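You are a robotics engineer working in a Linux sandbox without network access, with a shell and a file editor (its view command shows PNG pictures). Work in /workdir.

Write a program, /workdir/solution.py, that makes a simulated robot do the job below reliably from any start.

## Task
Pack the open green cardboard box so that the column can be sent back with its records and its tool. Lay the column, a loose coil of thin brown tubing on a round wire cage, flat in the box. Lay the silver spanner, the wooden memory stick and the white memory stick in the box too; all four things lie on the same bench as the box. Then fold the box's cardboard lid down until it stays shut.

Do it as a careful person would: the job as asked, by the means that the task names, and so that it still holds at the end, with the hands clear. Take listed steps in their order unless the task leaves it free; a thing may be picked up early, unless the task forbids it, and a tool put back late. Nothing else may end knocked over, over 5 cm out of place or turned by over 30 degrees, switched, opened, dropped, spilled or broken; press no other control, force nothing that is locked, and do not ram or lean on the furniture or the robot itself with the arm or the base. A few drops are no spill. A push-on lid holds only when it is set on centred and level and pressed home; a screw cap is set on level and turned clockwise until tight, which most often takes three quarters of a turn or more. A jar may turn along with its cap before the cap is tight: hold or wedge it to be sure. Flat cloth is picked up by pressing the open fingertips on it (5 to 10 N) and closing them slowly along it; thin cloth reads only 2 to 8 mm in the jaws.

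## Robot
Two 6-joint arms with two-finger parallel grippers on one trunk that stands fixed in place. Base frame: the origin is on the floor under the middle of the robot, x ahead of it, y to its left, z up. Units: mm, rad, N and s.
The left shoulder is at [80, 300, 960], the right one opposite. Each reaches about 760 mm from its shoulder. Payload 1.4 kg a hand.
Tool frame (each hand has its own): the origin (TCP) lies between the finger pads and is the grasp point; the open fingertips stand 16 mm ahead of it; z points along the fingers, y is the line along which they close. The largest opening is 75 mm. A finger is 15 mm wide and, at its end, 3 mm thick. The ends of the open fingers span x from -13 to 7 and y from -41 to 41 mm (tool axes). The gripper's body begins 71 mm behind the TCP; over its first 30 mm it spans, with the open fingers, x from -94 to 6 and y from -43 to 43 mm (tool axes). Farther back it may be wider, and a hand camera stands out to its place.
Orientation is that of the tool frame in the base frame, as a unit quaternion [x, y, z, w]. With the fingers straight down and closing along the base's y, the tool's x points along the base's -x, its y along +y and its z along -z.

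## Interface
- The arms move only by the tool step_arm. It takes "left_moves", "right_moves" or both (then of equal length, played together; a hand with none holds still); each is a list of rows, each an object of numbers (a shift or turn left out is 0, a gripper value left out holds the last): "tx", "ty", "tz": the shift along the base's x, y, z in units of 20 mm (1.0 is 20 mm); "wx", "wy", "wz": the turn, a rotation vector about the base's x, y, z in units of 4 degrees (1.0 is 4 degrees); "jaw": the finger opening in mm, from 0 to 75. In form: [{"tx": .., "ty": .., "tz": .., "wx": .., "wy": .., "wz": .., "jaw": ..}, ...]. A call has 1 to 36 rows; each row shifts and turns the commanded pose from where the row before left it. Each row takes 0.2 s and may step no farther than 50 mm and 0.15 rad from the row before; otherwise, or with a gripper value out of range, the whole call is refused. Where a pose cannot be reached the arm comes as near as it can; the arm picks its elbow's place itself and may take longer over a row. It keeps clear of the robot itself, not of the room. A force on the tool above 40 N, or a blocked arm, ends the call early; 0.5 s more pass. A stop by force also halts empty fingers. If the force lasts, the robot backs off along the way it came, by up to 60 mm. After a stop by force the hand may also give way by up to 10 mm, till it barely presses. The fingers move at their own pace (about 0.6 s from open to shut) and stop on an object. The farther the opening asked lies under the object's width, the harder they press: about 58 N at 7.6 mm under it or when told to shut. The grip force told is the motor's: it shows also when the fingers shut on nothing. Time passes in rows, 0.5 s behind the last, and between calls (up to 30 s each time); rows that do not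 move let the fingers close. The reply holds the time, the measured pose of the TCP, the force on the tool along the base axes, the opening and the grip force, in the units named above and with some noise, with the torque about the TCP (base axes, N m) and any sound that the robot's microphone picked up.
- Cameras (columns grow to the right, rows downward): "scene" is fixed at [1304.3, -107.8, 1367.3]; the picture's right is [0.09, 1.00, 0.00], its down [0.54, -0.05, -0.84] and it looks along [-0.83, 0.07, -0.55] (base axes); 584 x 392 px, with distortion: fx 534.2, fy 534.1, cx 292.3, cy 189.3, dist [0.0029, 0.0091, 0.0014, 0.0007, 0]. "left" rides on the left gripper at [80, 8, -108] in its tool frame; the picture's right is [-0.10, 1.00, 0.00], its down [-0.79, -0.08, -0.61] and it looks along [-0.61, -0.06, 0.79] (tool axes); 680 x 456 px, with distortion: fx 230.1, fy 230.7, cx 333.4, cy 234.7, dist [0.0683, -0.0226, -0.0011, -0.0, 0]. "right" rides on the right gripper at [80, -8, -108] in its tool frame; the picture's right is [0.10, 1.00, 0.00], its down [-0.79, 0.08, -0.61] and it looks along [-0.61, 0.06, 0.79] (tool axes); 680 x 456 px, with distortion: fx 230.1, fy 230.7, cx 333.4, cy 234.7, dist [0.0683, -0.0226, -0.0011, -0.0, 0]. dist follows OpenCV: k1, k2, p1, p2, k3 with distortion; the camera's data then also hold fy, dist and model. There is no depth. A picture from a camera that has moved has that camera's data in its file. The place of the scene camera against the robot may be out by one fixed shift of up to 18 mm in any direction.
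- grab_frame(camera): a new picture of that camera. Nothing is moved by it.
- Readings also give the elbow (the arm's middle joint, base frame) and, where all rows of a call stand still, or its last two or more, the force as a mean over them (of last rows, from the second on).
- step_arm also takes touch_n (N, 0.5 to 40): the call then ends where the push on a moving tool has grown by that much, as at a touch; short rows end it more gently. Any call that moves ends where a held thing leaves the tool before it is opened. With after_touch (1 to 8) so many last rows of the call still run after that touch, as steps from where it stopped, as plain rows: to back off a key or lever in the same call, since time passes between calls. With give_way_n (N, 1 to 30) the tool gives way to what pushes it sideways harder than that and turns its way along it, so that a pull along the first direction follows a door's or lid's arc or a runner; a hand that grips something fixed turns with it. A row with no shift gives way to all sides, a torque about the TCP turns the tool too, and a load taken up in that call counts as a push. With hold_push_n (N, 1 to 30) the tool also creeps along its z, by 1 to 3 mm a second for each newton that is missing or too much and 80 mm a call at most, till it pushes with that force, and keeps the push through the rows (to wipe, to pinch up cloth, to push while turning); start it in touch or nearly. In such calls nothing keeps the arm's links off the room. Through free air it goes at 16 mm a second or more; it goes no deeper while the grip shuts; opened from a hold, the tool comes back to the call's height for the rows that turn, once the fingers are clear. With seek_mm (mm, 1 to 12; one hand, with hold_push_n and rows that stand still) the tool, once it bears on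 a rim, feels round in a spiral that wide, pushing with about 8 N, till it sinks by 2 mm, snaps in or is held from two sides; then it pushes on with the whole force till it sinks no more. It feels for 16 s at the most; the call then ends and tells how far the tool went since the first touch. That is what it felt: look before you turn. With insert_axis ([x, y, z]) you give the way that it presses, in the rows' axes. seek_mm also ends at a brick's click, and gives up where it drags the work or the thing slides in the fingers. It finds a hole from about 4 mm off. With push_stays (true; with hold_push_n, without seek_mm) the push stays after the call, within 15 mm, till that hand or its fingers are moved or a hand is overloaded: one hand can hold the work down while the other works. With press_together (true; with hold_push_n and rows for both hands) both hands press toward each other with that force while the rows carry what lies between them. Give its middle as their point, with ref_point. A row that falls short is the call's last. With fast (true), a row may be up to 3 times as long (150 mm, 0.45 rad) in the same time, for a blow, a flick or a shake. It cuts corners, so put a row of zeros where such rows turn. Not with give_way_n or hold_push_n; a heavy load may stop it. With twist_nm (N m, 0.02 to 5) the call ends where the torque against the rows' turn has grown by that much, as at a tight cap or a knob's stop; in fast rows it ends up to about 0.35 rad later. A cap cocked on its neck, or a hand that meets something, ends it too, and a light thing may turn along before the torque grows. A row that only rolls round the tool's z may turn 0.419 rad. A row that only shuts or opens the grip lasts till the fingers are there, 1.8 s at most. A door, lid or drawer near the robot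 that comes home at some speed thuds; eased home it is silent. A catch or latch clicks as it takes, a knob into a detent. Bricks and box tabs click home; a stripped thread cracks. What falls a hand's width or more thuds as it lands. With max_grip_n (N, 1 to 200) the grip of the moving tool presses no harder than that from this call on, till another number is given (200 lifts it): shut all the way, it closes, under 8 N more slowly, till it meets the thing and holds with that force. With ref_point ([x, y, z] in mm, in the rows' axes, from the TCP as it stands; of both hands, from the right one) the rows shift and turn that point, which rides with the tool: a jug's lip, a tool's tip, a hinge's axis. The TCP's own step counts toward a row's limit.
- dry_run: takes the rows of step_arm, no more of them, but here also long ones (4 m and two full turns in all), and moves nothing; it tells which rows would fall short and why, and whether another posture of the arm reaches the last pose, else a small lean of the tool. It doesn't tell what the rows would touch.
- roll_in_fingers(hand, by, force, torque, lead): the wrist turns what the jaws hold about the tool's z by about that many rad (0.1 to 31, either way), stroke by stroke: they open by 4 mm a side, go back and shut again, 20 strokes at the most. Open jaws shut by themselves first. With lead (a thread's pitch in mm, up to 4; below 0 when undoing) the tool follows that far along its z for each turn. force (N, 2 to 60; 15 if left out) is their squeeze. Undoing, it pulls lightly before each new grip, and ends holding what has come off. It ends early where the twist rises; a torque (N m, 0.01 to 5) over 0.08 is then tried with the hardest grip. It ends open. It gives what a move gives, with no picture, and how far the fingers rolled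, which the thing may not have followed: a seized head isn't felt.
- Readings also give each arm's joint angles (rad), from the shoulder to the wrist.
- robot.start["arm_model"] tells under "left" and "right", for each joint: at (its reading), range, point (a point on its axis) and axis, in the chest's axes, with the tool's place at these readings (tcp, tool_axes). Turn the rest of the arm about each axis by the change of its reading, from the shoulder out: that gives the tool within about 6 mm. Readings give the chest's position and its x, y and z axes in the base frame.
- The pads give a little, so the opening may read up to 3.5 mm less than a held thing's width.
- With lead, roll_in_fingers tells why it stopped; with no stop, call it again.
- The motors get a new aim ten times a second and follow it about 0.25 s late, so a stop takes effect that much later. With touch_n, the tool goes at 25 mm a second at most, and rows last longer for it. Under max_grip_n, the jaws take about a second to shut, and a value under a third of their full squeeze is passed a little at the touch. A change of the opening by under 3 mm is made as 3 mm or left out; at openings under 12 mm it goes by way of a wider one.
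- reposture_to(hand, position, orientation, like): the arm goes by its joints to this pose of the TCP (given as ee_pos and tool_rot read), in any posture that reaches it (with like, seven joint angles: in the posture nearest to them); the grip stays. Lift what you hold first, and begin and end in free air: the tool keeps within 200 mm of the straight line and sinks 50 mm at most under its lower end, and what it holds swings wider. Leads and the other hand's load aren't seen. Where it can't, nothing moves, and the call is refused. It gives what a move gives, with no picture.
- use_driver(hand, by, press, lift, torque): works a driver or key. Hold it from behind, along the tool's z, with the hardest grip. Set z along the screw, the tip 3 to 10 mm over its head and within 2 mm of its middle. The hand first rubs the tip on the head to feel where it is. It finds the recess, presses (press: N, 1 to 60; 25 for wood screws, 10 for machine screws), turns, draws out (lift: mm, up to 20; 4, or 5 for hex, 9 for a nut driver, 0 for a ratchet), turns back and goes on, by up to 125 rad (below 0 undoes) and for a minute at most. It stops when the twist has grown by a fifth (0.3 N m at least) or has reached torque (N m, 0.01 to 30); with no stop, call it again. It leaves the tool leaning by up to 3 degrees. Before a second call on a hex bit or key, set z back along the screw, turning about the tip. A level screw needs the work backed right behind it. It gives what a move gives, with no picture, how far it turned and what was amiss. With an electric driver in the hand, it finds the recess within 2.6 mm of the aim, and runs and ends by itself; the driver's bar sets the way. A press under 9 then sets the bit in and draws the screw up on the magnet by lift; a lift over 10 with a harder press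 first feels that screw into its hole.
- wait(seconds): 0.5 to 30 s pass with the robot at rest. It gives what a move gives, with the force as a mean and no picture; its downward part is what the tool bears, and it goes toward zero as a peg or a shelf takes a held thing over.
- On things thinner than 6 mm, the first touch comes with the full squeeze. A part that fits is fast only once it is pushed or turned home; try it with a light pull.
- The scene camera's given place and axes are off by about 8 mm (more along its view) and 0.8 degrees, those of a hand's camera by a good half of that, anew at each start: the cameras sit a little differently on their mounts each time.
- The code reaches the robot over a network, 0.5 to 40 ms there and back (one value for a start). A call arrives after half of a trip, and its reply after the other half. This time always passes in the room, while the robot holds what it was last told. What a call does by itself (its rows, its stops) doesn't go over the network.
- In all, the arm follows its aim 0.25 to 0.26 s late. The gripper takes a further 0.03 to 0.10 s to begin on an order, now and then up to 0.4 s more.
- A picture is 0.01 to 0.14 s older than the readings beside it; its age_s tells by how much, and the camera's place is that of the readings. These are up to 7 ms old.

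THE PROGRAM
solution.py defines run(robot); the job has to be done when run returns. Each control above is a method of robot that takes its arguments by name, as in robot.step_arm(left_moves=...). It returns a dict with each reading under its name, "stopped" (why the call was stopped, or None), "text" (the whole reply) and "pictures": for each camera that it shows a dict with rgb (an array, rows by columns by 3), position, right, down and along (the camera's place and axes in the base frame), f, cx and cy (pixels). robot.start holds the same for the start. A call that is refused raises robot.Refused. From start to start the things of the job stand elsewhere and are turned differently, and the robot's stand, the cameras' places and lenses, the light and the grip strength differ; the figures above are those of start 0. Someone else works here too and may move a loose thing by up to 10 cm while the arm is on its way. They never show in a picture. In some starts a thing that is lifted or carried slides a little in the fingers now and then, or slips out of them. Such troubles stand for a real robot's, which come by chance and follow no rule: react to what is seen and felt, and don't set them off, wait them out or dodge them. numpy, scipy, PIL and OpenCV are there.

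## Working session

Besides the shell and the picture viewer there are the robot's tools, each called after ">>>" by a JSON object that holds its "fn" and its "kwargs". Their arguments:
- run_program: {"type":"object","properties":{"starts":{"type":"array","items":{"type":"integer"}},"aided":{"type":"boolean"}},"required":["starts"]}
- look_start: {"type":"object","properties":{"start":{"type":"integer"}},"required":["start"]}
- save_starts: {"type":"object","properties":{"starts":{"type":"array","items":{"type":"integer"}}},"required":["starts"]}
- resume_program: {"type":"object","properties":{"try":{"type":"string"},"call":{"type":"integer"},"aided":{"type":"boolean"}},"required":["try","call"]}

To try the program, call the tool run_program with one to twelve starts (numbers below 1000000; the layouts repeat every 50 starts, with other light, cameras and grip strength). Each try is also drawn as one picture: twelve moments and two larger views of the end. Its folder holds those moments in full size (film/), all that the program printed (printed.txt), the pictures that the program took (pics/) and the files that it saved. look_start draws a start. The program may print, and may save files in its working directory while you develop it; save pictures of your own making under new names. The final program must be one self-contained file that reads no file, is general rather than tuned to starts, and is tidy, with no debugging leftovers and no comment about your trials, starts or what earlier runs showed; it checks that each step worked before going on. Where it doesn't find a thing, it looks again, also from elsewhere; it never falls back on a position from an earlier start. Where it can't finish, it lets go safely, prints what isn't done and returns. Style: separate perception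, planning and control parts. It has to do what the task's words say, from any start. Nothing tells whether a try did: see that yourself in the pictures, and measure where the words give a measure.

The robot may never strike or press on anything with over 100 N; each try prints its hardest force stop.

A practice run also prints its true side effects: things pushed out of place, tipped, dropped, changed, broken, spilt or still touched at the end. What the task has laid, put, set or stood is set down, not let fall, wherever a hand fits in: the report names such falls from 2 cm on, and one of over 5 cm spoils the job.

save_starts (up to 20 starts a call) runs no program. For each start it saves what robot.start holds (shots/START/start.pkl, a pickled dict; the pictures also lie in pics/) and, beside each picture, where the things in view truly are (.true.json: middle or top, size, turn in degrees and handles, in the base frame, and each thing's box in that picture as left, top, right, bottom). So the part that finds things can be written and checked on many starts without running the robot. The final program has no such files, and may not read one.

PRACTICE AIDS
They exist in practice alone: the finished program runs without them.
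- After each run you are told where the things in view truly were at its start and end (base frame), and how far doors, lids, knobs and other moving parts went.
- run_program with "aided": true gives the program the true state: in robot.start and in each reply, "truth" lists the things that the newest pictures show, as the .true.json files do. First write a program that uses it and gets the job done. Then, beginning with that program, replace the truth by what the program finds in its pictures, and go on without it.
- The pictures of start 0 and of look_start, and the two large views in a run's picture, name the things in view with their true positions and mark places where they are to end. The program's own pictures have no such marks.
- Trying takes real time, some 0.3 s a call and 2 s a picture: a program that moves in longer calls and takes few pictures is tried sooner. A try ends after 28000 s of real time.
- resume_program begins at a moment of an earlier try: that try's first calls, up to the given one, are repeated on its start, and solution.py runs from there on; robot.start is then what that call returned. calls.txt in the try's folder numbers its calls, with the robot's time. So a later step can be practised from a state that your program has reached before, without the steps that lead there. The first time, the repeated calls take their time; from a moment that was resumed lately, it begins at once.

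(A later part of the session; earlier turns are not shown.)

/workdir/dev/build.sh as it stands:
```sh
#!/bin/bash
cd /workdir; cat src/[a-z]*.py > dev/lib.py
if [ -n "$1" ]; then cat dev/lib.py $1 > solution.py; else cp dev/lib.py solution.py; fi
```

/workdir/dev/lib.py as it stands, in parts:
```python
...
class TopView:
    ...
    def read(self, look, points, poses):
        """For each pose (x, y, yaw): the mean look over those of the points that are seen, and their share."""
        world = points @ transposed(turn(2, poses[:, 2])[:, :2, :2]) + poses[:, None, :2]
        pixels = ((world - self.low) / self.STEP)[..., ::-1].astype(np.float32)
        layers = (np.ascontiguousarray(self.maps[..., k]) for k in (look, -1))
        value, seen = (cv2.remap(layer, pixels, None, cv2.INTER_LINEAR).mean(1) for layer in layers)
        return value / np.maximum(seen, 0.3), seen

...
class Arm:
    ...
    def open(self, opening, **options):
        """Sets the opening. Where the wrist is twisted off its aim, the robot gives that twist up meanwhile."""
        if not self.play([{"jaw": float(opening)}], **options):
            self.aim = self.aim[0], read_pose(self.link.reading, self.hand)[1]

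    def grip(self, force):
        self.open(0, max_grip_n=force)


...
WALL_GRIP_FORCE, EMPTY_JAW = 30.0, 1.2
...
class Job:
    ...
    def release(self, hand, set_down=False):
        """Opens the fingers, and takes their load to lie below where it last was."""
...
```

View /workdir/view/s46.png

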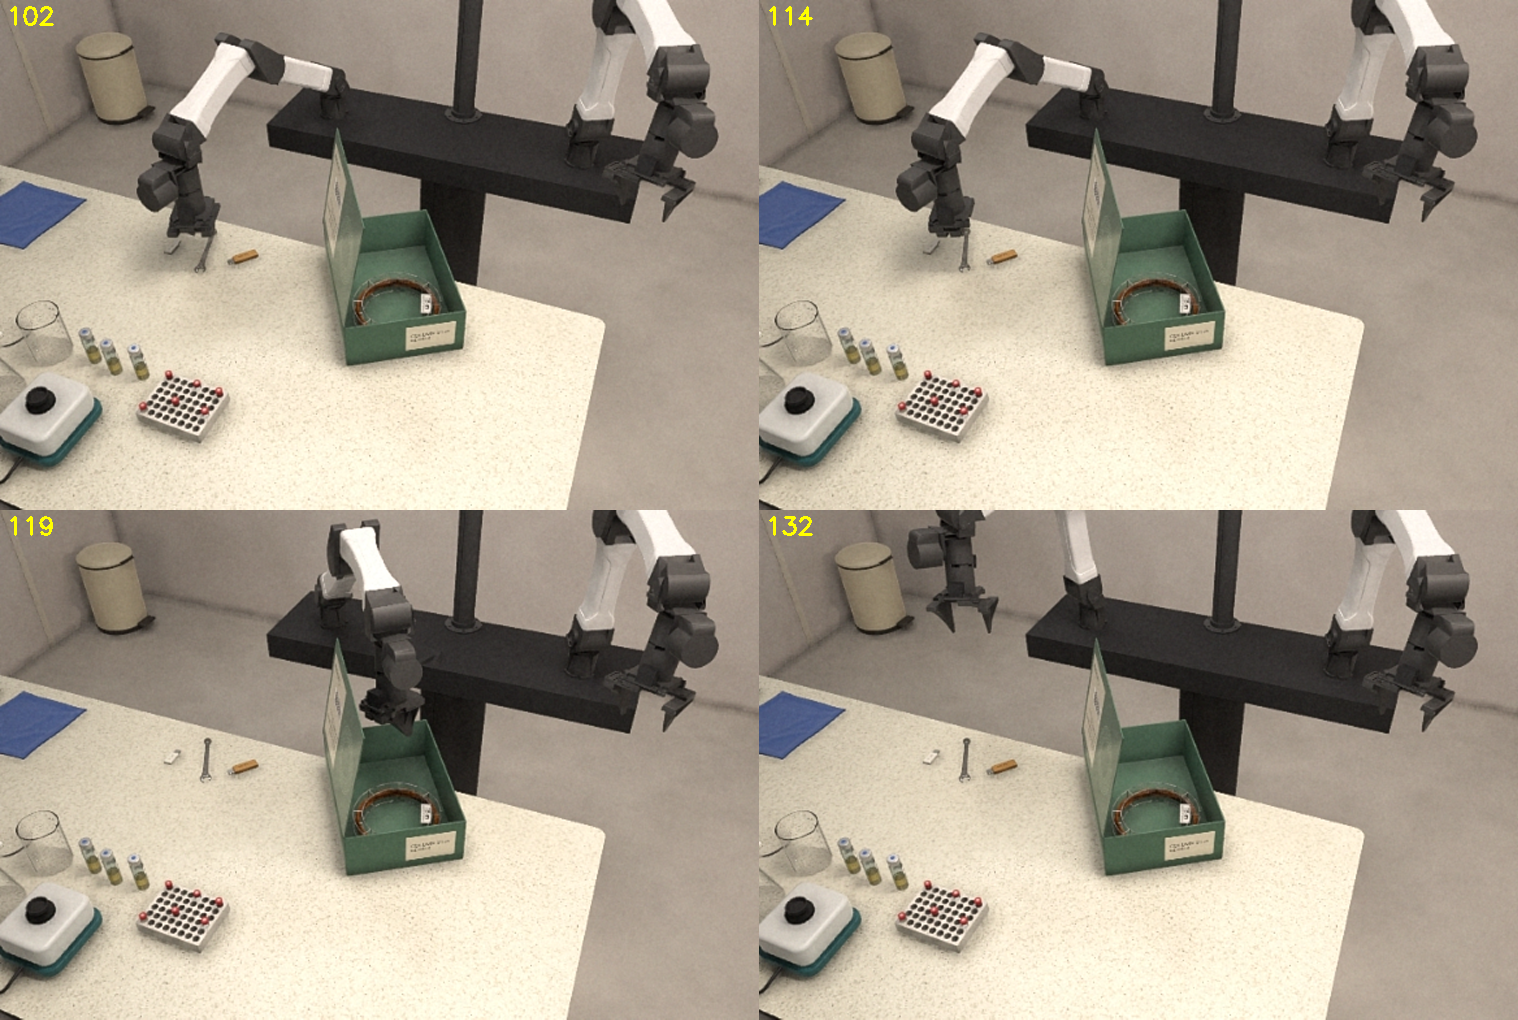

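```bash
cd /workdir; cp solution.py final_055.py; sed -n 82,104p runs/055_start46/calls.txt | tr '\n' ';'; echo; sed -n '/    def open(self/,/    def grip(self/p' solution.py; sed -n '/^class Arm/,/    def open(self/p' solution.py | head -150
```

```text
82 137.6 s grab_frame;83 146.9 s step_arm;84 149.8 s step_arm;85 149.8 s grab_frame;86 149.9 s grab_frame;87 152.9 s step_arm;88 153.0 s grab_frame;89 153.1 s grab_frame;90 154.1 s step_arm;91 155.0 s step_arm;92 156.3 s step_arm;93 157.3 s step_arm;94 158.2 s step_arm;95 159.3 s step_arm;96 160.5 s step_arm;97 161.6 s step_arm;98 162.0 s step_arm;99 162.0 s grab_frame;100 167.4 s step_arm;101 170.8 s step_arm;102 173.1 s step_arm;103 173.1 s grab_frame;104 173.2 s grab_frame;
    def open(self, opening, **options):
        """Sets the opening. Where the wrist is twisted off its aim, the robot gives that twist up meanwhile."""
        if not self.play([{"jaw": float(opening)}], **options):
            self.aim = self.aim[0], read_pose(self.link.reading, self.hand)[1]

    def grip(self, force):
class Arm:
    """Moves one arm along paths of true joint angles, and makes up for the lag of its soft joints."""

    def __init__(self, hand, link, calibration):
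        self.hand, self.link, self.calibration = hand, link, calibration
        self.nominal = calibration.nominal[hand]
        self.start_anew()

    def start_anew(self):
        self.aim = read_pose(self.link.reading, self.hand)      # the pose that the robot has been told
        self.wanted = self.read_angles                          # the read angles that this is meant to bring
        self.way, self.bias = np.zeros(6), np.zeros(6)          # each joint's last direction, and its lasting error
        self.came_from = self.read_angles                       # the read angles before the last move

    @property
    def read_angles(self):
        return self.nominal.inverse(*read_pose(self.link.reading, self.hand))[0]

    @property
    def angles(self):
        return self.read_angles + self.calibration.offsets(self.hand)

    @property
    def kinematics(self):
        return self.calibration.kinematics(self.hand)

    @property
    def pose(self):
        return self.kinematics.forward(self.angles)

    @property
    def goal(self):
        return self.wanted + self.calibration.offsets(self.hand)

    @property
    def goal_pose(self):
        return self.kinematics.forward(self.goal)

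    @property
    def jaw(self):
        return self.link.reading[self.hand + "_gripper_width"]

    @property
    def miss(self):
        """From where the TCP should be to where it is."""
        return self.nominal.forward(self.read_angles)[0] - self.nominal.forward(self.wanted)[0]

    def play(self, rows, **options):
        """Whether the robot could do what the rows ask."""
        stopped = self.link.step(self.hand, rows, **options)
        if stopped:
            self.start_anew()
            raise Setback(f"the {self.hand} arm was {stopped}")
        return not self.link.fell_short(self.hand)

    def send(self, path, jaws=None):
        """Plays a row for each of the path's points; a row that would be too long is split."""
        rows, aim, way, wanted = [], self.aim, self.way, self.wanted
        self.came_from = self.read_angles
        for k, q in enumerate(path - self.calibration.offsets(self.hand)):
            way, wanted = np.clip(way + (q - wanted) / TRAIL, -1, 1), q
            lead = np.clip(q + way * TRAIL + self.bias, self.nominal.low + 0.01, self.nominal.high - 0.01)
            p, rot = self.nominal.forward(lead)
            step = np.array([p - aim[0], log_rot(rot @ aim[1].T)])
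            parts = int(np.max(np.linalg.norm(step, axis=1) / ROW_LIMITS)) + 1
            row = dict(zip(ROW_KEYS, (step.ravel() / ROW_UNITS / parts).tolist()))
            rows += [row if jaws is None else dict(row, jaw=float(np.clip(jaws[k], 0, WIDE_OPEN)))] * parts
            aim = p, rot
        rows += [{"tx": 0.0}] * (SWAY_ROWS if wanted[2] < STEADY_ELBOW else 0)
        for first in range(0, len(rows), CALL_ROWS):
            if not self.play(rows[first:first + CALL_ROWS]):
                self.start_anew()
                raise Setback(f"the {self.hand} arm has fallen short")
        self.aim, self.way, self.wanted = aim, way, wanted

    def correct(self):
        """Leads each joint against its error. Unless it has just overshot, that goes first into taking up its play."""
        change = 0.6 * (self.wanted - self.read_angles)
        overshot = (self.read_angles - self.came_from) * np.sign(change) < -0.1 * DEG
        way = np.where(overshot, self.way, np.clip(self.way + change / TRAIL, -1, 1))
        self.way, self.bias = way, np.clip(self.bias + change - (way - self.way) * TRAIL, -2 * DEG, 2 * DEG)

    def relent(self):
        """Takes the aim back to where the hand is. If that moves the hand on, it was the reckoned aim that was off."""
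        self.wanted, self.way, self.bias = self.read_angles, np.zeros(6), np.zeros(6)
        self.send(self.goal[None])
        if np.linalg.norm(self.miss) > HELD_UP / 2:
            self.start_anew()

    def follow(self, path, pace, jaws=None, correcting=True):
        """Follows a path at a pace given for each point; the slower it goes, the more often it is corrected."""
        path = np.vstack([self.goal, path])
        pace = np.broadcast_to(pace, len(path) - 1)
        p, rot = self.kinematics.forward(path)
        shifts = np.linalg.norm(np.diff(p, axis=0), axis=1)
        turns = np.linalg.norm(log_rot(rot[1:] @ transposed(rot[:-1])), axis=1)
        time = np.r_[0, np.cumsum(np.maximum(shifts / pace, turns / np.minimum(pace / 160, 0.1)) + 1e-6)]      # in rows
        at = np.linspace(0, time[-1], int(time[-1]) + 2)[1:]
        points = np.column_stack([np.interp(at, time, joint) for joint in path.T])
        calls = np.cumsum(1 / np.interp(np.interp(at, time[1:], pace), (SLOW, 14, 22), (3, 5, 34))).astype(int)
        for call in np.unique(calls):
            self.send(points[calls == call], None if jaws is None else np.interp(at[calls == call], time[1:], jaws))
            if correcting and np.linalg.norm(self.miss) > HELD_UP:
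                self.relent()
                raise Setback(f"the {self.hand} arm is held up")
            if correcting:
                self.correct()

    def glide(self, pose, pace=SLOW, correcting=True):
        """Moves the TCP along a straight line."""
        p, rot = self.goal_pose
        shares = np.linspace(0, 1, 21)[1:, None]
        path, room = self.kinematics.solve(p + shares * (pose[0] - p), exp_rot(shares * log_rot(pose[1] @ rot.T)) @ rot)
        if room.min() < -0.03:
            raise Setback(f"a place is out of the {self.hand} arm's reach")
        self.follow(path, pace, correcting=correcting)

    def settle(self, within=2.0):
        for _ in range(4):
            if np.linalg.norm(self.miss) > within:
                self.send(self.goal[None])
                self.correct()

    def touch_down(self, pose, beyond):
        """Comes to a pose at which the hand or its load meets the ground, and leans on that a little."""
        self.glide((pose[0] + 7 * way_out(pose[1]), pose[1]))
        self.settle()
        if self.miss[2] > CAGE_HEIGHT / 2:
            self.relent()
            raise Setback(f"the {self.hand} hand has come down on something")
        self.glide(pose, 4, correcting=False)
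        self.glide((pose[0] - beyond * UP, pose[1]), 4, correcting=False)
        if self.miss[2] > beyond + 1.5:                         # friction may hold it above the ground
            self.glide((pose[0] - (beyond + 4) * UP, pose[1]), 4, correcting=False)

    def open(self, opening, **options):
```

```bash
cd /workdir; cat > solution.py <<'EOF'
def run(robot):
    def show(tag, r):
        print(tag, r["t"], r["right_gripper_width"], r["right_grasp_force"], r["right_ee_pos"], r.get("stopped"))
    show("start", robot.start)
    for k in range(6):
        show("grip", robot.step_arm(right_moves=[{"jaw": 0.0}], max_grip_n=40))
    for k in range(12):
        show("still", robot.step_arm(right_moves=[{"tx": 0.0}]))
EOF
grep -n "grip_force\|^SPANNER\|^WOODEN_STICK\|^WHITE_STICK\|^COLUMN" final_055.py | head -20
```

```text
231:    grip_force: float = 30.0
234:COLUMN = Kind("column", (168.0, 168.0, CAGE_HEIGHT), 20.0, CAGE_HEIGHT, 52.0)
235:SPANNER = Kind("spanner", (141.0, 23.0, 7.0), 10.0, 4.0, 38.0, 0.0, 30.0, 70.0)     # its thin edges need a hard grip
236:WOODEN_STICK = Kind("wooden memory stick", (64.0, 21.0, 10.0), 21.0, 10.0, 44.0, -4.0, 10.0)
237:WHITE_STICK = Kind("white memory stick", (45.0, 19.0, 8.0), 19.0, 8.0, 42.0, -4.0, 4.0)
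2158:                    arm.grip(self.loads[hand].kind.grip_force)
2244:        arm.grip(kind.grip_force)
```

>>> {"fn": "resume_program", "kwargs": {"try": "055_start46", "call": 97}}

```text
start 46: the program ran to its end; ended at 174 s after 18 calls; force stops 0; side effects: column box was pushed out of place; 10 mm spanner was let fall 2 cm into its place; picture: runs/056_start46/film.png
truly, at the start (base frame, mm): capillary column middle [576.0, 336.0, 767.0], turned 68.0 degrees; column box top [580.0, -70.0, 753.0], turned -147.0 degrees; wooden memory stick middle [517.0, -307.0, 755.0], turned -130.0 degrees; white memory stick middle [539.0, -467.0, 754.0], turned 93.0 degrees; 10 mm spanner middle [521.0, -393.0, 753.0], turned 20.0 degrees; column box lid middle [628.0, -145.0, 955.0], turned to 79.9 degrees (shut 0.0, open 100.0); column box middle [580.0, -70.0, 799.0], turned -147.0 degrees
truly, at the end (base frame, mm): capillary column middle [555.0, 56.0, 771.0], turned 18.0 degrees; column box top [520.0, 27.0, 753.0], turned -148.0 degrees; wooden memory stick middle [517.0, -307.0, 755.0], turned -130.0 degrees; white memory stick middle [539.0, -467.0, 754.0], turned 93.0 degrees; 10 mm spanner middle [519.0, -395.0, 753.0], turned 31.0 degrees; column box lid middle [566.0, -47.0, 955.0], turned to 79.2 degrees (shut 0.0, open 100.0); headspace cap middle [855.0, -414.0, 821.0], turned -90.0 degrees; headspace vial middle [855.0, -414.0, 787.0], turned -90.0 degrees; headspace cap middle [863.0, -362.0, 821.0], turned -90.0 degrees; headspace vial middle [863.0, -362.0, 787.0], turned -90.0 degrees; headspace cap middle [855.0, -310.0, 821.0], turned -90.0 degrees; headspace vial middle [855.0, -310.0, 787.0], turned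 -90.0 degrees; lab beaker middle [865.0, -500.0, 797.0], turned -90.0 degrees; vial cap middle [854.0, -250.0, 782.0], turned -90.0 degrees; vial cap middle [854.0, -193.0, 782.0], turned -90.0 degrees; watch glass middle [865.0, -605.0, 755.0], turned -90.0 degrees
truly, parts that move: column box lid turns from 0 (shut) to 100 (open) degrees: 79.9 at the start, 79.2 to 79.9 on the way, 79.2 at the end
start 161.6 0.8 0.1 [512.5, -401.3, 805.8] None
grip 161.9 0.0 44.7 [512.5, -401.3, 805.7] stopped in row 1 (right hand): the held thing left the tool; the commanded pose is now the measured one
grip 162.7 0.0 44.3 [512.1, -401.4, 804.7] None
grip 163.4 0.0 45.2 [512.1, -401.4, 804.7] None
grip 164.2 0.0 44.2 [512.1, -401.4, 804.7] None
grip 164.9 0.0 43.8 [512.1, -401.4, 804.7] None
grip 165.6 0.0 44.4 [512.1, -401.4, 804.7] None
still 166.3 0.0 44.5 [512.1, -401.4, 804.8] None
still 167.1 0.0 44.2 [512.1, -401.4, 804.8] None
still 167.8 0.0 44.3 [512.1, -401.4, 804.8] None
still 168.6 0.0 44.4 [512.1, -401.4, 804.8] None
still 169.3 0.0 44.8 [512.1, -401.4, 804.8] None
still 170.0 0.0 44.5 [512.1, -401.4, 804.8] None
still 170.7 0.0 44.7 [512.1, -401.4, 804.8] None
still 171.5 0.0 44.4 [512.1, -401.4, 804.8] None
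still 172.2 0.0 44.6 [512.1, -401.4, 804.8] None
still 172.9 0.0 44.6 [512.1, -401.4, 804.8] None
still 173.7 0.0 44.8 [512.1, -401.4, 804.8] None
still 174.4 0.0 44.4 [512.1, -401.4, 804.8] None
```

>>> {"fn": "resume_program", "kwargs": {"try": "055_start46", "call": 98}}

```text
start 46: the program ran to its end; ended at 175 s after 18 calls; force stops 0; side effects: column box was pushed out of place; 10 mm spanner was let fall 2 cm into its place; picture: runs/057_start46/film.png
truly, at the start (base frame, mm): capillary column middle [576.0, 336.0, 767.0], turned 68.0 degrees; column box top [580.0, -70.0, 753.0], turned -147.0 degrees; wooden memory stick middle [517.0, -307.0, 755.0], turned -130.0 degrees; white memory stick middle [539.0, -467.0, 754.0], turned 93.0 degrees; 10 mm spanner middle [521.0, -393.0, 753.0], turned 20.0 degrees; column box lid middle [628.0, -145.0, 955.0], turned to 79.9 degrees (shut 0.0, open 100.0); column box middle [580.0, -70.0, 799.0], turned -147.0 degrees
truly, at the end (base frame, mm): capillary column middle [555.0, 56.0, 771.0], turned 18.0 degrees; column box top [520.0, 27.0, 753.0], turned -148.0 degrees; wooden memory stick middle [517.0, -307.0, 755.0], turned -130.0 degrees; white memory stick middle [539.0, -467.0, 754.0], turned 93.0 degrees; 10 mm spanner middle [519.0, -395.0, 753.0], turned 31.0 degrees; column box lid middle [566.0, -47.0, 955.0], turned to 79.2 degrees (shut 0.0, open 100.0); headspace cap middle [855.0, -414.0, 821.0], turned -90.0 degrees; headspace vial middle [855.0, -414.0, 787.0], turned -90.0 degrees; headspace cap middle [863.0, -362.0, 821.0], turned -90.0 degrees; headspace vial middle [863.0, -362.0, 787.0], turned -90.0 degrees; headspace cap middle [855.0,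 -310.0, 821.0], turned -90.0 degrees; headspace vial middle [855.0, -310.0, 787.0], turned -90.0 degrees; lab beaker middle [865.0, -500.0, 797.0], turned -90.0 degrees; vial cap middle [854.0, -250.0, 782.0], turned -90.0 degrees; vial cap middle [854.0, -193.0, 782.0], turned -90.0 degrees; watch glass middle [865.0, -605.0, 755.0], turned -90.0 degrees
truly, parts that move: column box lid turns from 0 (shut) to 100 (open) degrees: 79.9 at the start, 79.2 to 79.9 on the way, 79.2 at the end
start 162.0 0.0 43.6 [512.3, -401.5, 805.7] stopped in row 1 (right hand): the held thing left the tool; the commanded pose is now the measured one
grip 162.7 0.0 44.5 [512.4, -401.5, 804.6] None
grip 163.4 0.0 44.6 [512.4, -401.5, 804.6] None
grip 164.2 0.0 44.8 [512.4, -401.5, 804.6] None
grip 164.9 0.0 44.2 [512.4, -401.5, 804.6] None
grip 165.6 0.0 45.0 [512.4, -401.5, 804.6] None
grip 166.3 0.0 44.4 [512.4, -401.5, 804.7] None
still 167.1 0.0 44.0 [512.4, -401.5, 804.7] None
still 167.8 0.0 44.1 [512.4, -401.5, 804.7] None
still 168.6 0.0 44.3 [512.4, -401.5, 804.7] None
still 169.3 0.0 44.1 [512.4, -401.5, 804.7] None
still 170.0 0.0 45.1 [512.4, -401.5, 804.7] None
still 170.8 0.0 44.6 [512.4, -401.5, 804.7] None
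still 171.5 0.0 44.5 [512.4, -401.5, 804.7] None
still 172.2 0.0 44.5 [512.4, -401.5, 804.7] None
still 172.9 0.0 44.9 [512.4, -401.5, 804.7] None
still 173.7 0.0 44.4 [512.4, -401.5, 804.7] None
still 174.4 0.0 43.9 [512.4, -401.5, 804.7] None
still 175.2 0.0 45.2 [512.4, -401.5, 804.7] None
```

```bash
cd /workdir; cp final_055.py solution.py; cmp solution.py runs/055_start46/solution.py && echo restored
```

```text
restored
```

```bash
cd /workdir; f=$(grep -l "def recover" src/*.py); echo $f; python - "$f" <<'EOF'
import sys
p=sys.argv[1]; s=open(p).read()
old='''        for hand, arm in self.arms.items():
            with suppress(Setback):
                if hand in self.loads:          # fingers that have just lost their load are still shutting
                    arm.grip(self.loads[hand].kind.grip_force)
                    if arm.jaw < EMPTY_JAW:
                        self.release(hand)
'''
new='''        for hand, load in self.loads.items():
            with suppress(Setback):             # fingers that have just lost their load are still shutting
                self.arms[hand].grip(load.kind.grip_force)
        for hand, arm in self.arms.items():
            with suppress(Setback):
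                if hand in self.loads and arm.jaw < EMPTY_JAW:
                    self.release(hand)
'''
assert s.count(old)==1
open(p,'w').write(s.replace(old,new))
EOF
dev/build.sh; python dev/lint.py; diff final_055.py solution.py; python -c "import ast;ast.parse(open('/workdir/solution.py').read())"
```

```text
src/m_job.py
used once: []
2354 lines; longest 120
2154a2155,2157
>         for hand, load in self.loads.items():
>             with suppress(Setback):             # fingers that have just lost their load are still shutting
>                 self.arms[hand].grip(load.kind.grip_force)
2157,2160c2160,2161
<                 if hand in self.loads:          # fingers that have just lost their load are still shutting
<                     arm.grip(self.loads[hand].kind.grip_force)
<                     if arm.jaw < EMPTY_JAW:
<                         self.release(hand)
---
>                 if hand in self.loads and arm.jaw < EMPTY_JAW:
>                     self.release(hand)
```

>>> {"fn": "run_program", "kwargs": {"starts": [46,49,644,646,649,601,610,619]}}

```text
start 46: the program ran to its end; ended at 444 s after 300 calls; force stops 0; side effects: none; picture: runs/058_start46/film.png
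truly, at the start (base frame, mm): capillary column middle [576.0, 336.0, 767.0], turned 68.0 degrees; column box top [580.0, -70.0, 753.0], turned -147.0 degrees; wooden memory stick middle [517.0, -307.0, 755.0], turned -130.0 degrees; white memory stick middle [539.0, -467.0, 754.0], turned 93.0 degrees; 10 mm spanner middle [521.0, -393.0, 753.0], turned 20.0 degrees; column box lid middle [628.0, -145.0, 955.0], turned to 79.9 degrees (shut 0.0, open 100.0); column box middle [580.0, -70.0, 799.0], turned -147.0 degrees
truly, at the end (base frame, mm): capillary column middle [608.0, -40.0, 771.0], turned 21.0 degrees; column box top [581.0, -69.0, 753.0], turned -147.0 degrees; wooden memory stick middle [601.0, -37.0, 759.0], turned -48.0 degrees; white memory stick middle [638.0, -57.0, 758.0], turned 91.0 degrees; 10 mm spanner middle [506.0, -101.0, 757.0], turned -56.0 degrees; column box lid middle [581.0, -69.0, 849.0], turned to -0.0 degrees (shut 0.0, open 100.0)
truly, parts that move: column box lid turns from 0 (shut) to 100 (open) degrees: 79.9 at the start, -0 to 79.9 on the way, -0 at the end; vortex switch turns from -10 (shut) to 10 (open) degrees: -10 at the start, -10 to -10 on the way, -10 at the end
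Setback: the right arm was stopped in row 7 (right hand): the held thing left the tool; the commanded pose is now the measured one
Setback: the right arm was stopped in row 9 (right hand): the held thing left the tool; the commanded pose is now the measured one
The box is packed and shut.

start 49: the program ran to its end; ended at 408 s after 267 calls; force stops 0; side effects: none; picture: runs/058_start49/film.png
truly, at the start (base frame, mm): capillary column middle [498.0, 424.0, 767.0], turned 68.0 degrees; column box top [620.0, 33.0, 753.0], turned 174.0 degrees; wooden memory stick middle [509.0, -199.0, 755.0], turned -120.0 degrees; white memory stick middle [460.0, -321.0, 754.0], turned 154.0 degrees; 10 mm spanner middle [635.0, -292.0, 753.0], turned -123.0 degrees; column box lid middle [611.0, -55.0, 955.0], turned to 79.9 degrees (shut 0.0, open 100.0); column box middle [620.0, 33.0, 799.0], turned 174.0 degrees
truly, at the end (base frame, mm): capillary column middle [668.0, 32.0, 771.0], turned -40.0 degrees; column box lid middle [620.0, 31.0, 849.0], turned to -0.0 degrees (shut 0.0, open 100.0); microfibre cloth middle [563.0, -762.0, 753.0], its own corners [[464.0, -660.0, 753.0], [459.0, -854.0, 753.0], [655.0, -861.0, 753.0], [660.0, -666.0, 754.0]], 100% lying open
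truly, parts that move: column box lid turns from 0 (shut) to 100 (open) degrees: 79.9 at the start, -0 to 79.9 on the way, -0 at the end; vortex switch turns from -10 (shut) to 10 (open) degrees: -10 at the start, -10 to -10 on the way, -10 at the end
The box is packed and shut.

start 644: the program ran to its end; ended at 507 s after 334 calls; force stops 0; side effects: none; picture: runs/058_start644/film.png
truly, at the start (base frame, mm): capillary column middle [626.0, 362.0, 767.0], turned -149.0 degrees; column box top [562.0, 0.0, 753.0], turned 95.0 degrees; wooden memory stick middle [479.0, -241.0, 755.0], turned 2.0 degrees; white memory stick middle [630.0, -392.0, 754.0], turned -179.0 degrees; 10 mm spanner middle [721.0, -266.0, 753.0], turned 114.0 degrees; column box lid middle [474.0, -8.0, 955.0], turned to 79.9 degrees (shut 0.0, open 100.0); column box middle [562.0, 0.0, 799.0], turned 95.0 degrees
truly, at the end (base frame, mm): column box lid middle [562.0, -2.0, 849.0], turned to -0.0 degrees (shut 0.0, open 100.0)
truly, parts that move: column box lid turns from 0 (shut) to 100 (open) degrees: 79.9 at the start, -0 to 100 on the way, -0 at the end
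Setback: the fingers have missed the spanner
The box is packed and shut.

start 646: the program ran to its end; ended at 391 s after 260 calls; force stops 0; side effects: none; picture: runs/058_start646/film.png
truly, at the start (base frame, mm): capillary column middle [576.0, 336.0, 767.0], turned 68.0 degrees; column box top [580.0, -70.0, 753.0], turned -147.0 degrees; wooden memory stick middle [517.0, -307.0, 755.0], turned -130.0 degrees; white memory stick middle [539.0, -467.0, 754.0], turned 93.0 degrees; 10 mm spanner middle [521.0, -393.0, 753.0], turned 20.0 degrees; column box lid middle [628.0, -145.0, 955.0], turned to 79.9 degrees (shut 0.0, open 100.0); column box middle [580.0, -70.0, 799.0], turned -147.0 degrees
truly, at the end (base frame, mm): capillary column middle [621.0, -36.0, 771.0], turned 84.0 degrees; column box top [579.0, -67.0, 753.0], turned -148.0 degrees; wooden memory stick middle [516.0, -141.0, 760.0], turned -26.0 degrees; white memory stick middle [469.0, -96.0, 758.0], turned 123.0 degrees; 10 mm spanner middle [518.0, -87.0, 757.0], turned -50.0 degrees; column box lid middle [579.0, -67.0, 849.0], turned to -0.0 degrees (shut 0.0, open 100.0)
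truly, parts that move: column box lid turns from 0 (shut) to 100 (open) degrees: 79.9 at the start, -0 to 79.9 on the way, -0 at the end
The box is packed and shut.

start 649: the program ran to its end; ended at 401 s after 258 calls; force stops 0; side effects: none; picture: runs/058_start649/film.png
truly, at the start (base frame, mm): capillary column middle [498.0, 424.0, 767.0], turned 68.0 degrees; column box top [620.0, 33.0, 753.0], turned 174.0 degrees; wooden memory stick middle [509.0, -199.0, 755.0], turned -120.0 degrees; white memory stick middle [460.0, -321.0, 754.0], turned 154.0 degrees; 10 mm spanner middle [635.0, -292.0, 753.0], turned -123.0 degrees; column box lid middle [611.0, -55.0, 955.0], turned to 79.9 degrees (shut 0.0, open 100.0); column box middle [620.0, 33.0, 799.0], turned 174.0 degrees
truly, at the end (base frame, mm): capillary column middle [668.0, 36.0, 771.0], turned -40.0 degrees; column box top [621.0, 35.0, 753.0], turned 175.0 degrees; wooden memory stick middle [520.0, 20.0, 759.0], turned -92.0 degrees; white memory stick middle [518.0, 72.0, 758.0], turned 94.0 degrees; 10 mm spanner middle [559.0, 65.0, 757.0], turned 101.0 degrees; column box lid middle [621.0, 35.0, 849.0], turned to -0.0 degrees (shut 0.0, open 100.0); microfibre cloth middle [563.0, -762.0, 753.0], its own corners [[464.0, -660.0, 753.0], [459.0, -854.0, 753.0], [655.0, -861.0, 753.0], [660.0, -666.0, 754.0]], 100% lying open
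truly, parts that move: column box lid turns from 0 (shut) to 100 (open) degrees: 79.9 at the start, -0 to 79.9 on the way, -0 at the end; vortex switch turns from -10 (shut) to 10 (open) degrees: -10 at the start, -10 to -10 on the way, -10 at the end
The box is packed and shut.

start 601: the program ran to its end; ended at 524 s after 358 calls; force stops 0; side effects: none; picture: runs/058_start601/film.png
truly, at the start (base frame, mm): capillary column middle [610.0, 363.0, 767.0], turned -173.0 degrees; column box top [659.0, 25.0, 753.0], turned 85.0 degrees; wooden memory stick middle [445.0, -121.0, 755.0], turned 5.0 degrees; white memory stick middle [474.0, -374.0, 754.0], turned -26.0 degrees; 10 mm spanner middle [656.0, -248.0, 753.0], turned 105.0 degrees; column box lid middle [571.0, 32.0, 955.0], turned to 79.9 degrees (shut 0.0, open 100.0); column box middle [659.0, 25.0, 799.0], turned 85.0 degrees
truly, at the end (base frame, mm): white memory stick middle [685.0, -77.0, 758.0], turned -7.0 degrees; column box lid middle [661.0, 21.0, 849.0], turned to -0.0 degrees (shut 0.0, open 100.0); microfibre cloth middle [563.0, -762.0, 753.0], its own corners [[464.0, -660.0, 753.0], [459.0, -854.0, 753.0], [655.0, -861.0, 753.0], [660.0, -666.0, 754.0]], 100% lying open
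truly, parts that move: column box lid turns from 0 (shut) to 100 (open) degrees: 79.9 at the start, -0 to 100 on the way, -0 at the end; vortex cup slides from 0 (shut) to 3 (open) mm: -0 at the start, -0 to -0 on the way, -0 at the end; vortex switch turns from -10 (shut) to 10 (open) degrees: -10 at the start, -10 to -10 on the way, -10 at the end
Setback: the fingers have missed the spanner
The box is packed and shut.

start 610: the program ran to its end; ended at 403 s after 280 calls; force stops 0; side effects: none; picture: runs/058_start610/film.png
truly, at the start (base frame, mm): capillary column middle [596.0, 324.0, 767.0], turned 129.0 degrees; column box top [522.0, -20.0, 753.0], turned 87.0 degrees; wooden memory stick middle [493.0, -283.0, 755.0], turned -64.0 degrees; white memory stick middle [502.0, -233.0, 754.0], turned -81.0 degrees; 10 mm spanner middle [547.0, -362.0, 753.0], turned 159.0 degrees; column box lid middle [433.0, -15.0, 955.0], turned to 79.9 degrees (shut 0.0, open 100.0); column box middle [522.0, -20.0, 799.0], turned 87.0 degrees; headspace cap middle [805.0, -310.0, 821.0], turned -90.0 degrees; headspace vial middle [805.0, -310.0, 787.0], turned -90.0 degrees; vial cap middle [804.0, -250.0, 782.0], turned -90.0 degrees; headspace cap middle [813.0, -362.0, 821.0], turned -90.0 degrees; headspace cap middle [805.0, -414.0, 821.0], turned -90.0 degrees; headspace vial middle [813.0, -362.0, 787.0], turned -90.0 degrees; vial cap middle [804.0, -193.0, 782.0], turned -90.0 degrees; headspace vial middle [805.0, -414.0, 787.0], turned -90.0 degrees; vial cap middle [804.0, -150.0, 782.0], turned -90.0 degrees
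truly, at the end (base frame, mm): column box lid middle [523.0, -22.0, 849.0], turned to -0.0 degrees (shut 0.0, open 100.0)
truly, parts that move: column box lid turns from 0 (shut) to 100 (open) degrees: 79.9 at the start, -0 to 95.2 on the way, -0 at the end
The box is packed and shut.

start 619: the program ran to its end; ended at 391 s after 270 calls; force stops 0; side effects: none; picture: runs/058_start619/film.png
truly, at the start (base frame, mm): capillary column middle [501.0, 329.0, 767.0], turned -157.0 degrees; column box top [559.0, -25.0, 753.0], turned 102.0 degrees; wooden memory stick middle [470.0, -239.0, 755.0], turned 175.0 degrees; white memory stick middle [405.0, -417.0, 754.0], turned 78.0 degrees; 10 mm spanner middle [516.0, -351.0, 753.0], turned -95.0 degrees; column box lid middle [472.0, -44.0, 955.0], turned to 79.9 degrees (shut 0.0, open 100.0); column box middle [559.0, -25.0, 799.0], turned 102.0 degrees; headspace cap middle [805.0, -260.0, 821.0], turned -90.0 degrees; headspace cap middle [805.0, -364.0, 821.0], turned -90.0 degrees; headspace cap middle [813.0, -312.0, 821.0], turned -90.0 degrees; headspace vial middle [805.0, -260.0, 787.0], turned -90.0 degrees; headspace vial middle [805.0, -364.0, 787.0], turned -90.0 degrees; headspace vial middle [813.0, -312.0, 787.0], turned -90.0 degrees; vial cap middle [804.0, -200.0, 782.0], turned -90.0 degrees; vial cap middle [804.0, -143.0, 782.0], turned -90.0 degrees
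truly, at the end (base frame, mm): 10 mm spanner middle [590.0, -113.0, 757.0], turned -16.0 degrees; column box lid middle [562.0, -27.0, 849.0], turned to -0.0 degrees (shut 0.0, open 100.0)
truly, parts that move: column box lid turns from 0 (shut) to 100 (open) degrees: 79.9 at the start, -0 to 99 on the way, -0 at the end
The box is packed and shut.
```

```bash
cd /workdir; cp solution.py final_058.py; cat dev/dbg.py; sed -n '/^def grasp_pose/,/^def /p;/^def grasp_skew/,/^def /p;/^def grasp_opening/,/^def /p' solution.py; sed -n 222,240p solution.py
```

```text
# ---- development tracing
import pickle, time, traceback
np.set_printoptions(precision=1, suppress=True, linewidth=220)
NAMES = {COLUMN: 'capillary column', SPANNER: '10 mm spanner', WOODEN_STICK: 'wooden memory stick', WHITE_STICK: 'white memory stick'}
D = type('D', (), dict(th={}, job=None, log=[], npic=0, ncall=0, fresh=set()))
def note(r):
    for t in r.get('truth') or []:
        n = t['name'] + ('T' if 'top' in t else ''); D.th[n] = t
def tbox():
    l, b = D.th.get('column box lid'), D.th.get('column box')
    if l is None or b is None: return None
    return Box(b['centre'][0], b['centre'][1], b['yaw'] * DEG, l['now'] * DEG)
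def tt(kind):
    t = D.th.get(NAMES[kind])
    return t and Thing(kind, np.array(t['centre'], float), (t['yaw'] + (0 if 'spanner' in t['name'] else 90)) * DEG)
def P(*a): print(f"[{D.job.link.reading['t']:5.0f} c{D.ncall} p{D.npic}]", *a, file=open('trace.txt', 'a'))
def _picture(self, camera):
    r = self.robot.grab_frame(camera=camera); note(r); D.npic += 1; D.ncall += 1
    D.log.append((camera, r['pictures'][camera], {k: v for k, v in self.reading.items() if k not in ('pictures', 'text', 'truth', 'arm_model')},
                  dict(D.th), D.job.eyes.calibration.mean.copy(), D.job.eyes.calibration.cov.copy(), dict(D.job.loads), dict(D.job.things)))
    return r['pictures'][camera]
Link.picture = _picture
_step = Link.step
def step(self, hand, rows, **o):
    D.ncall += 1
    s = _step(self, hand, rows, **o)
    if self.reading.get('heard'): P('HEARD', self.reading['heard'])
    if 'short' in self.reading['text']: P('SHORT', [l for l in self.reading['text'].split('\n') if 'short' in l])
    return s
Link.step = step
_settle = Eyes.settle
def settle(self, view, fit):
    ok = _settle(self, view, fit); b, t = self.box, tbox()
    e = '' if t is None else np.array([b.x - t.x, b.y - t.y, wrap(b.yaw - t.yaw) / DEG, (b.lid - t.lid) / DEG])
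    x = '' if view.camera == 'scene' else f'off {self.calibration.offsets(view.camera) / DEG} doubt {self.calibration.doubt(view.camera, view.angles[view.camera]):.1f}'
    if view.camera != 'scene' or not ok or fit.surprise > 12: P(f'   fit {view.camera} {"ok " if ok else "BAD"} n{fit.count} {fit.share:.2f} s{fit.surprise:.0f} err', e, x)
    return ok
Eyes.settle = settle
_find_thing = find_thing
def find_thing(kind, views, world, area, rng):
    th = _find_thing(kind, views, world, area, rng); t, tb = tt(kind), tbox(); e = ''
    if th is not None and t is not None and tb is not None:
        e = f'err {(th.centre - world.box.world(tb.local(t.centre)))[:2]} yaw {wrap(th.yaw - t.yaw) / DEG:.0f}'
    P(f'   spot {kind.name} {[v.camera[0] for v in views]} {th.likeness if th else 0:.2f}', None if th is None else th.centre[:2], e)
    return th
_misplacement = misplacement
def misplacement(*a):
    r = _misplacement(*a); P('   is_there', r); return r
def traced(cls, name, after=None):
    f = getattr(cls, name)
    def g(self, *a, **k):
        if not after: P(name, *[x.name if isinstance(x, Kind) else (np.array([x.x, x.y, x.yaw / DEG, x.lid / DEG]) if isinstance(x, Box) else x) for x in a if not isinstance(x, (np.ndarray, list)) and not (isinstance(x, tuple) and isinstance(x[0], np.ndarray))])
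        r = f(self, *a, **k)
        if after: P('  ', name, after(self))
        return r
    setattr(cls, name, g)
for n in ('survey', 'pack', 'pick', 'lay', 'slide_leg', 'swing_lid', 'recover', 'shut_lid'): traced(Job, n)
def st(a): return f"{a.hand} p {a.pose[0]} miss {a.miss} F {a.link.reading[a.hand + '_ft_force']} jaw {a.jaw}"
for n in ('touch_down', 'grip', 'open', 'settle'): traced(Arm, n, st)
_correct = Arm.correct
def correct(self):
    if np.linalg.norm(self.miss) > 10: P('   BIGMISS', st(self))
    _correct(self)
Arm.correct = correct
_travel = Job.travel
def travel(self, hand, goal, jaw=None, halt=False):
    t0 = self.link.reading['t']; _travel(self, hand, goal, jaw, halt); a = self.arms[hand]
    P(f'   travel {st(a)} clear {self.body(hand, a.jaw).clearance(a.angles):.0f} {self.link.reading["t"] - t0:.0f}s')
Job.travel = travel
_pt = plan_transfer
_ps = plan_stage
def show(name, fmt):
    f = globals()[name]
    def g(*a, **k):
        import sys
        r = f(*a, **k)
        if sys._getframe(1).f_code.co_name in ('pack', 'aim_at', 'lay', 'slide_box', 'swing_lid', '<dictcomp>'): P('  ', name, fmt(r))
        return r
    globals()[name] = g
show('plan_transfer', lambda r: f'{r.grasp_cost:.0f}+{r.lay_cost:.0f} grasp {r.grasp[:3] / DEG} {r.grasp[3]:.2f} lay {r.lay[:2]} {r.lay[2:] / DEG}')
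show('plan_stage', lambda r: f'{r.hand} {r.slot} {r.cost:.0f}')
show('plan_legs', lambda r: f'{r[1]:.0f} {[(l[0], l[1][0]) for l in r[0]]}')
show('plan_swing', lambda r: f'{r[1]:.0f} {np.round(r[0], 2).tolist()}')
show('plan_lay', lambda r: f'{r[:2]} {r[2:] / DEG}')
_Job_init = Job.__init__
_persist = Job.persist
_sb = Setback.__init__
Setback.__init__ = lambda self, m: (P('SETBACK', m), _sb(self, m))[1]
def init(self, robot):
    note(robot.start); _Job_init(self, robot); D.job = self
Job.__init__ = init
_run = run
def run(robot):
    t0 = time.time()
    try: _run(robot)
    except Exception: P(traceback.format_exc()); print('CRASH', traceback.format_exc()[-300:])
    for e in D.log: e[1]['rgb'] = cv2.imencode('.png', np.ascontiguousarray(e[1]['rgb']))[1]
    def plain(o): return {(k.name if isinstance(k, Kind) else k): ((v.kind.name, v.hold) if isinstance(v, Load) else (v.centre, v.yaw)) for k, v in o.items()}
    pickle.dump(([(*e[:6], plain(e[6]), plain(e[7])) for e in D.log], robot.start), open('log.pkl', 'wb'))
    P(f'real {time.time() - t0:.0f}s cpu {time.process_time():.0f}s')
_plan_path = plan_path
D.paths = []
def plan_path(body, start, goal, rng):
    t0 = time.process_time(); p = _plan_path(body, start, goal, rng); w = body.world
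    D.paths.append((dict(body.kinematics.__dict__), astuple(w.box), [(t.kind.name, t.centre, t.yaw) for t in w.things], w.front, body.balls, body.other_arm, start, goal, p, D.ncall))
    pickle.dump(D.paths, open('paths.pkl', 'wb'))
    if p is not None:
        q = resample(p, 5); g = body.clearance(q); mid = g[20:-20].min(initial=99)
        if g.min() < 12 or time.process_time() - t0 > 4: P(f'   PATH ends {g[0]:.0f} {g[-1]:.0f} min {g.min():.0f} mid {mid:.0f} len {len(q) * 5} cpu {time.process_time() - t0:.1f}')
    return p
def grasp_pose(thing, choice):
    """Choices (heading, pitch, roll, offset) as tool poses, and the thing's pose in the tool frame after the grip."""
    heading, pitch, roll, offset = np.moveaxis(choice, -1, 0)
    kind, rot = thing.kind, tool_rotation(heading, pitch, roll)
    level = transposed(tool_rotation(0.0, pitch))
    if kind is COLUMN:
        to_wall = np.where(offset < 0, -1, 1)[..., None] * np.array([0, (CAGE_INNER + CAGE_OUTER) / 2, 0]) + 2 * UP
        hold = -rotate(level, to_wall), level @ turn(2, thing.yaw - heading)
        return (thing.centre + rotate(turn(2, heading), to_wall), rot), hold
    along = (kind.grip_at + kind.grip_range * offset)[..., None] * np.array([1.0, 0, 0])
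    p = thing.centre + along @ thing.frame[1].T - rot @ PINCH
    p[..., 2] = thing.ground + tip_depth(rot, kind.grip_width)
    to_pinch = (p + rot @ PINCH - thing.centre) * UP + along
    squared = level @ turn(2, np.pi * (np.cos(heading - thing.yaw) < 0))
    return (p, rot), (PINCH - rotate(squared, to_pinch), squared)


def grasp_skew(thing, choice):
def grasp_skew(thing, choice):
    """By how much the closing fingers have to turn the thing."""
    return wrap(2 * (choice[..., 0] - thing.yaw)) / 2 * (thing.kind is not COLUMN)


def grasp_opening(thing, choice):
def grasp_opening(thing, choice):
    """Wider for a skew grasp, and narrower on the box's floor, where there is little room."""
    in_box = thing.ground > BENCH_Z + CARD / 2
    return np.minimum(thing.kind.opening - 10 * in_box + 36 * grasp_skew(thing, choice) ** 2, WIDE_OPEN)


def grasp_cost(kinematics, world, thing, choice):
@dataclass(frozen=True)
class Kind:
    name: str
    size: tuple                         # length, width, height
    grip_width: float                   # its width and its height where the fingers take it
    grip_height: float
    opening: float                      # the opening with which they come to it
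    grip_at: float = 0.0                # the middle of the stretch that can be gripped, along the thing
    grip_range: float = 0.0
    grip_force: float = 30.0


COLUMN = Kind("column", (168.0, 168.0, CAGE_HEIGHT), 20.0, CAGE_HEIGHT, 52.0)
SPANNER = Kind("spanner", (141.0, 23.0, 7.0), 10.0, 4.0, 38.0, 0.0, 30.0, 70.0)     # its thin edges need a hard grip
WOODEN_STICK = Kind("wooden memory stick", (64.0, 21.0, 10.0), 21.0, 10.0, 44.0, -4.0, 10.0)
WHITE_STICK = Kind("white memory stick", (45.0, 19.0, 8.0), 19.0, 8.0, 42.0, -4.0, 4.0)
KINDS = (COLUMN, SPANNER, WOODEN_STICK, WHITE_STICK)
```

```bash
cd /workdir; python - <<'EOF'
import glob, os
for r in ('055_start44','058_start644','058_start601'):
    print(r, ' '.join(os.path.basename(f)[:3] for f in sorted(glob.glob(f'runs/{r}/pics/*_right.png'))))
EOF
```

```text
055_start44 000 002 017 022 028 032 035 040 102 107 112 116 119 124 139 143 159 162 166 170 184 202 205 208 211 224 236 239 242 261 264 267 271 274 277 291 308
058_start644 000 002 017 022 028 088 093 097 116 121 136 139 143 166 169 185 204 207 210 213 226 243 246 249 252 269 286 290 307
058_start601 000 002 017 022 028 031 034 044 064 119 125 145 170 173 188 191 194 207 223 226 230 233 236 249 263 266 270 273 276 288 304 308 328 357
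```

```bash
cd /workdir; dev/build.sh dev/dbg.py; grep -c trace.txt solution.py
```

```text
1
```

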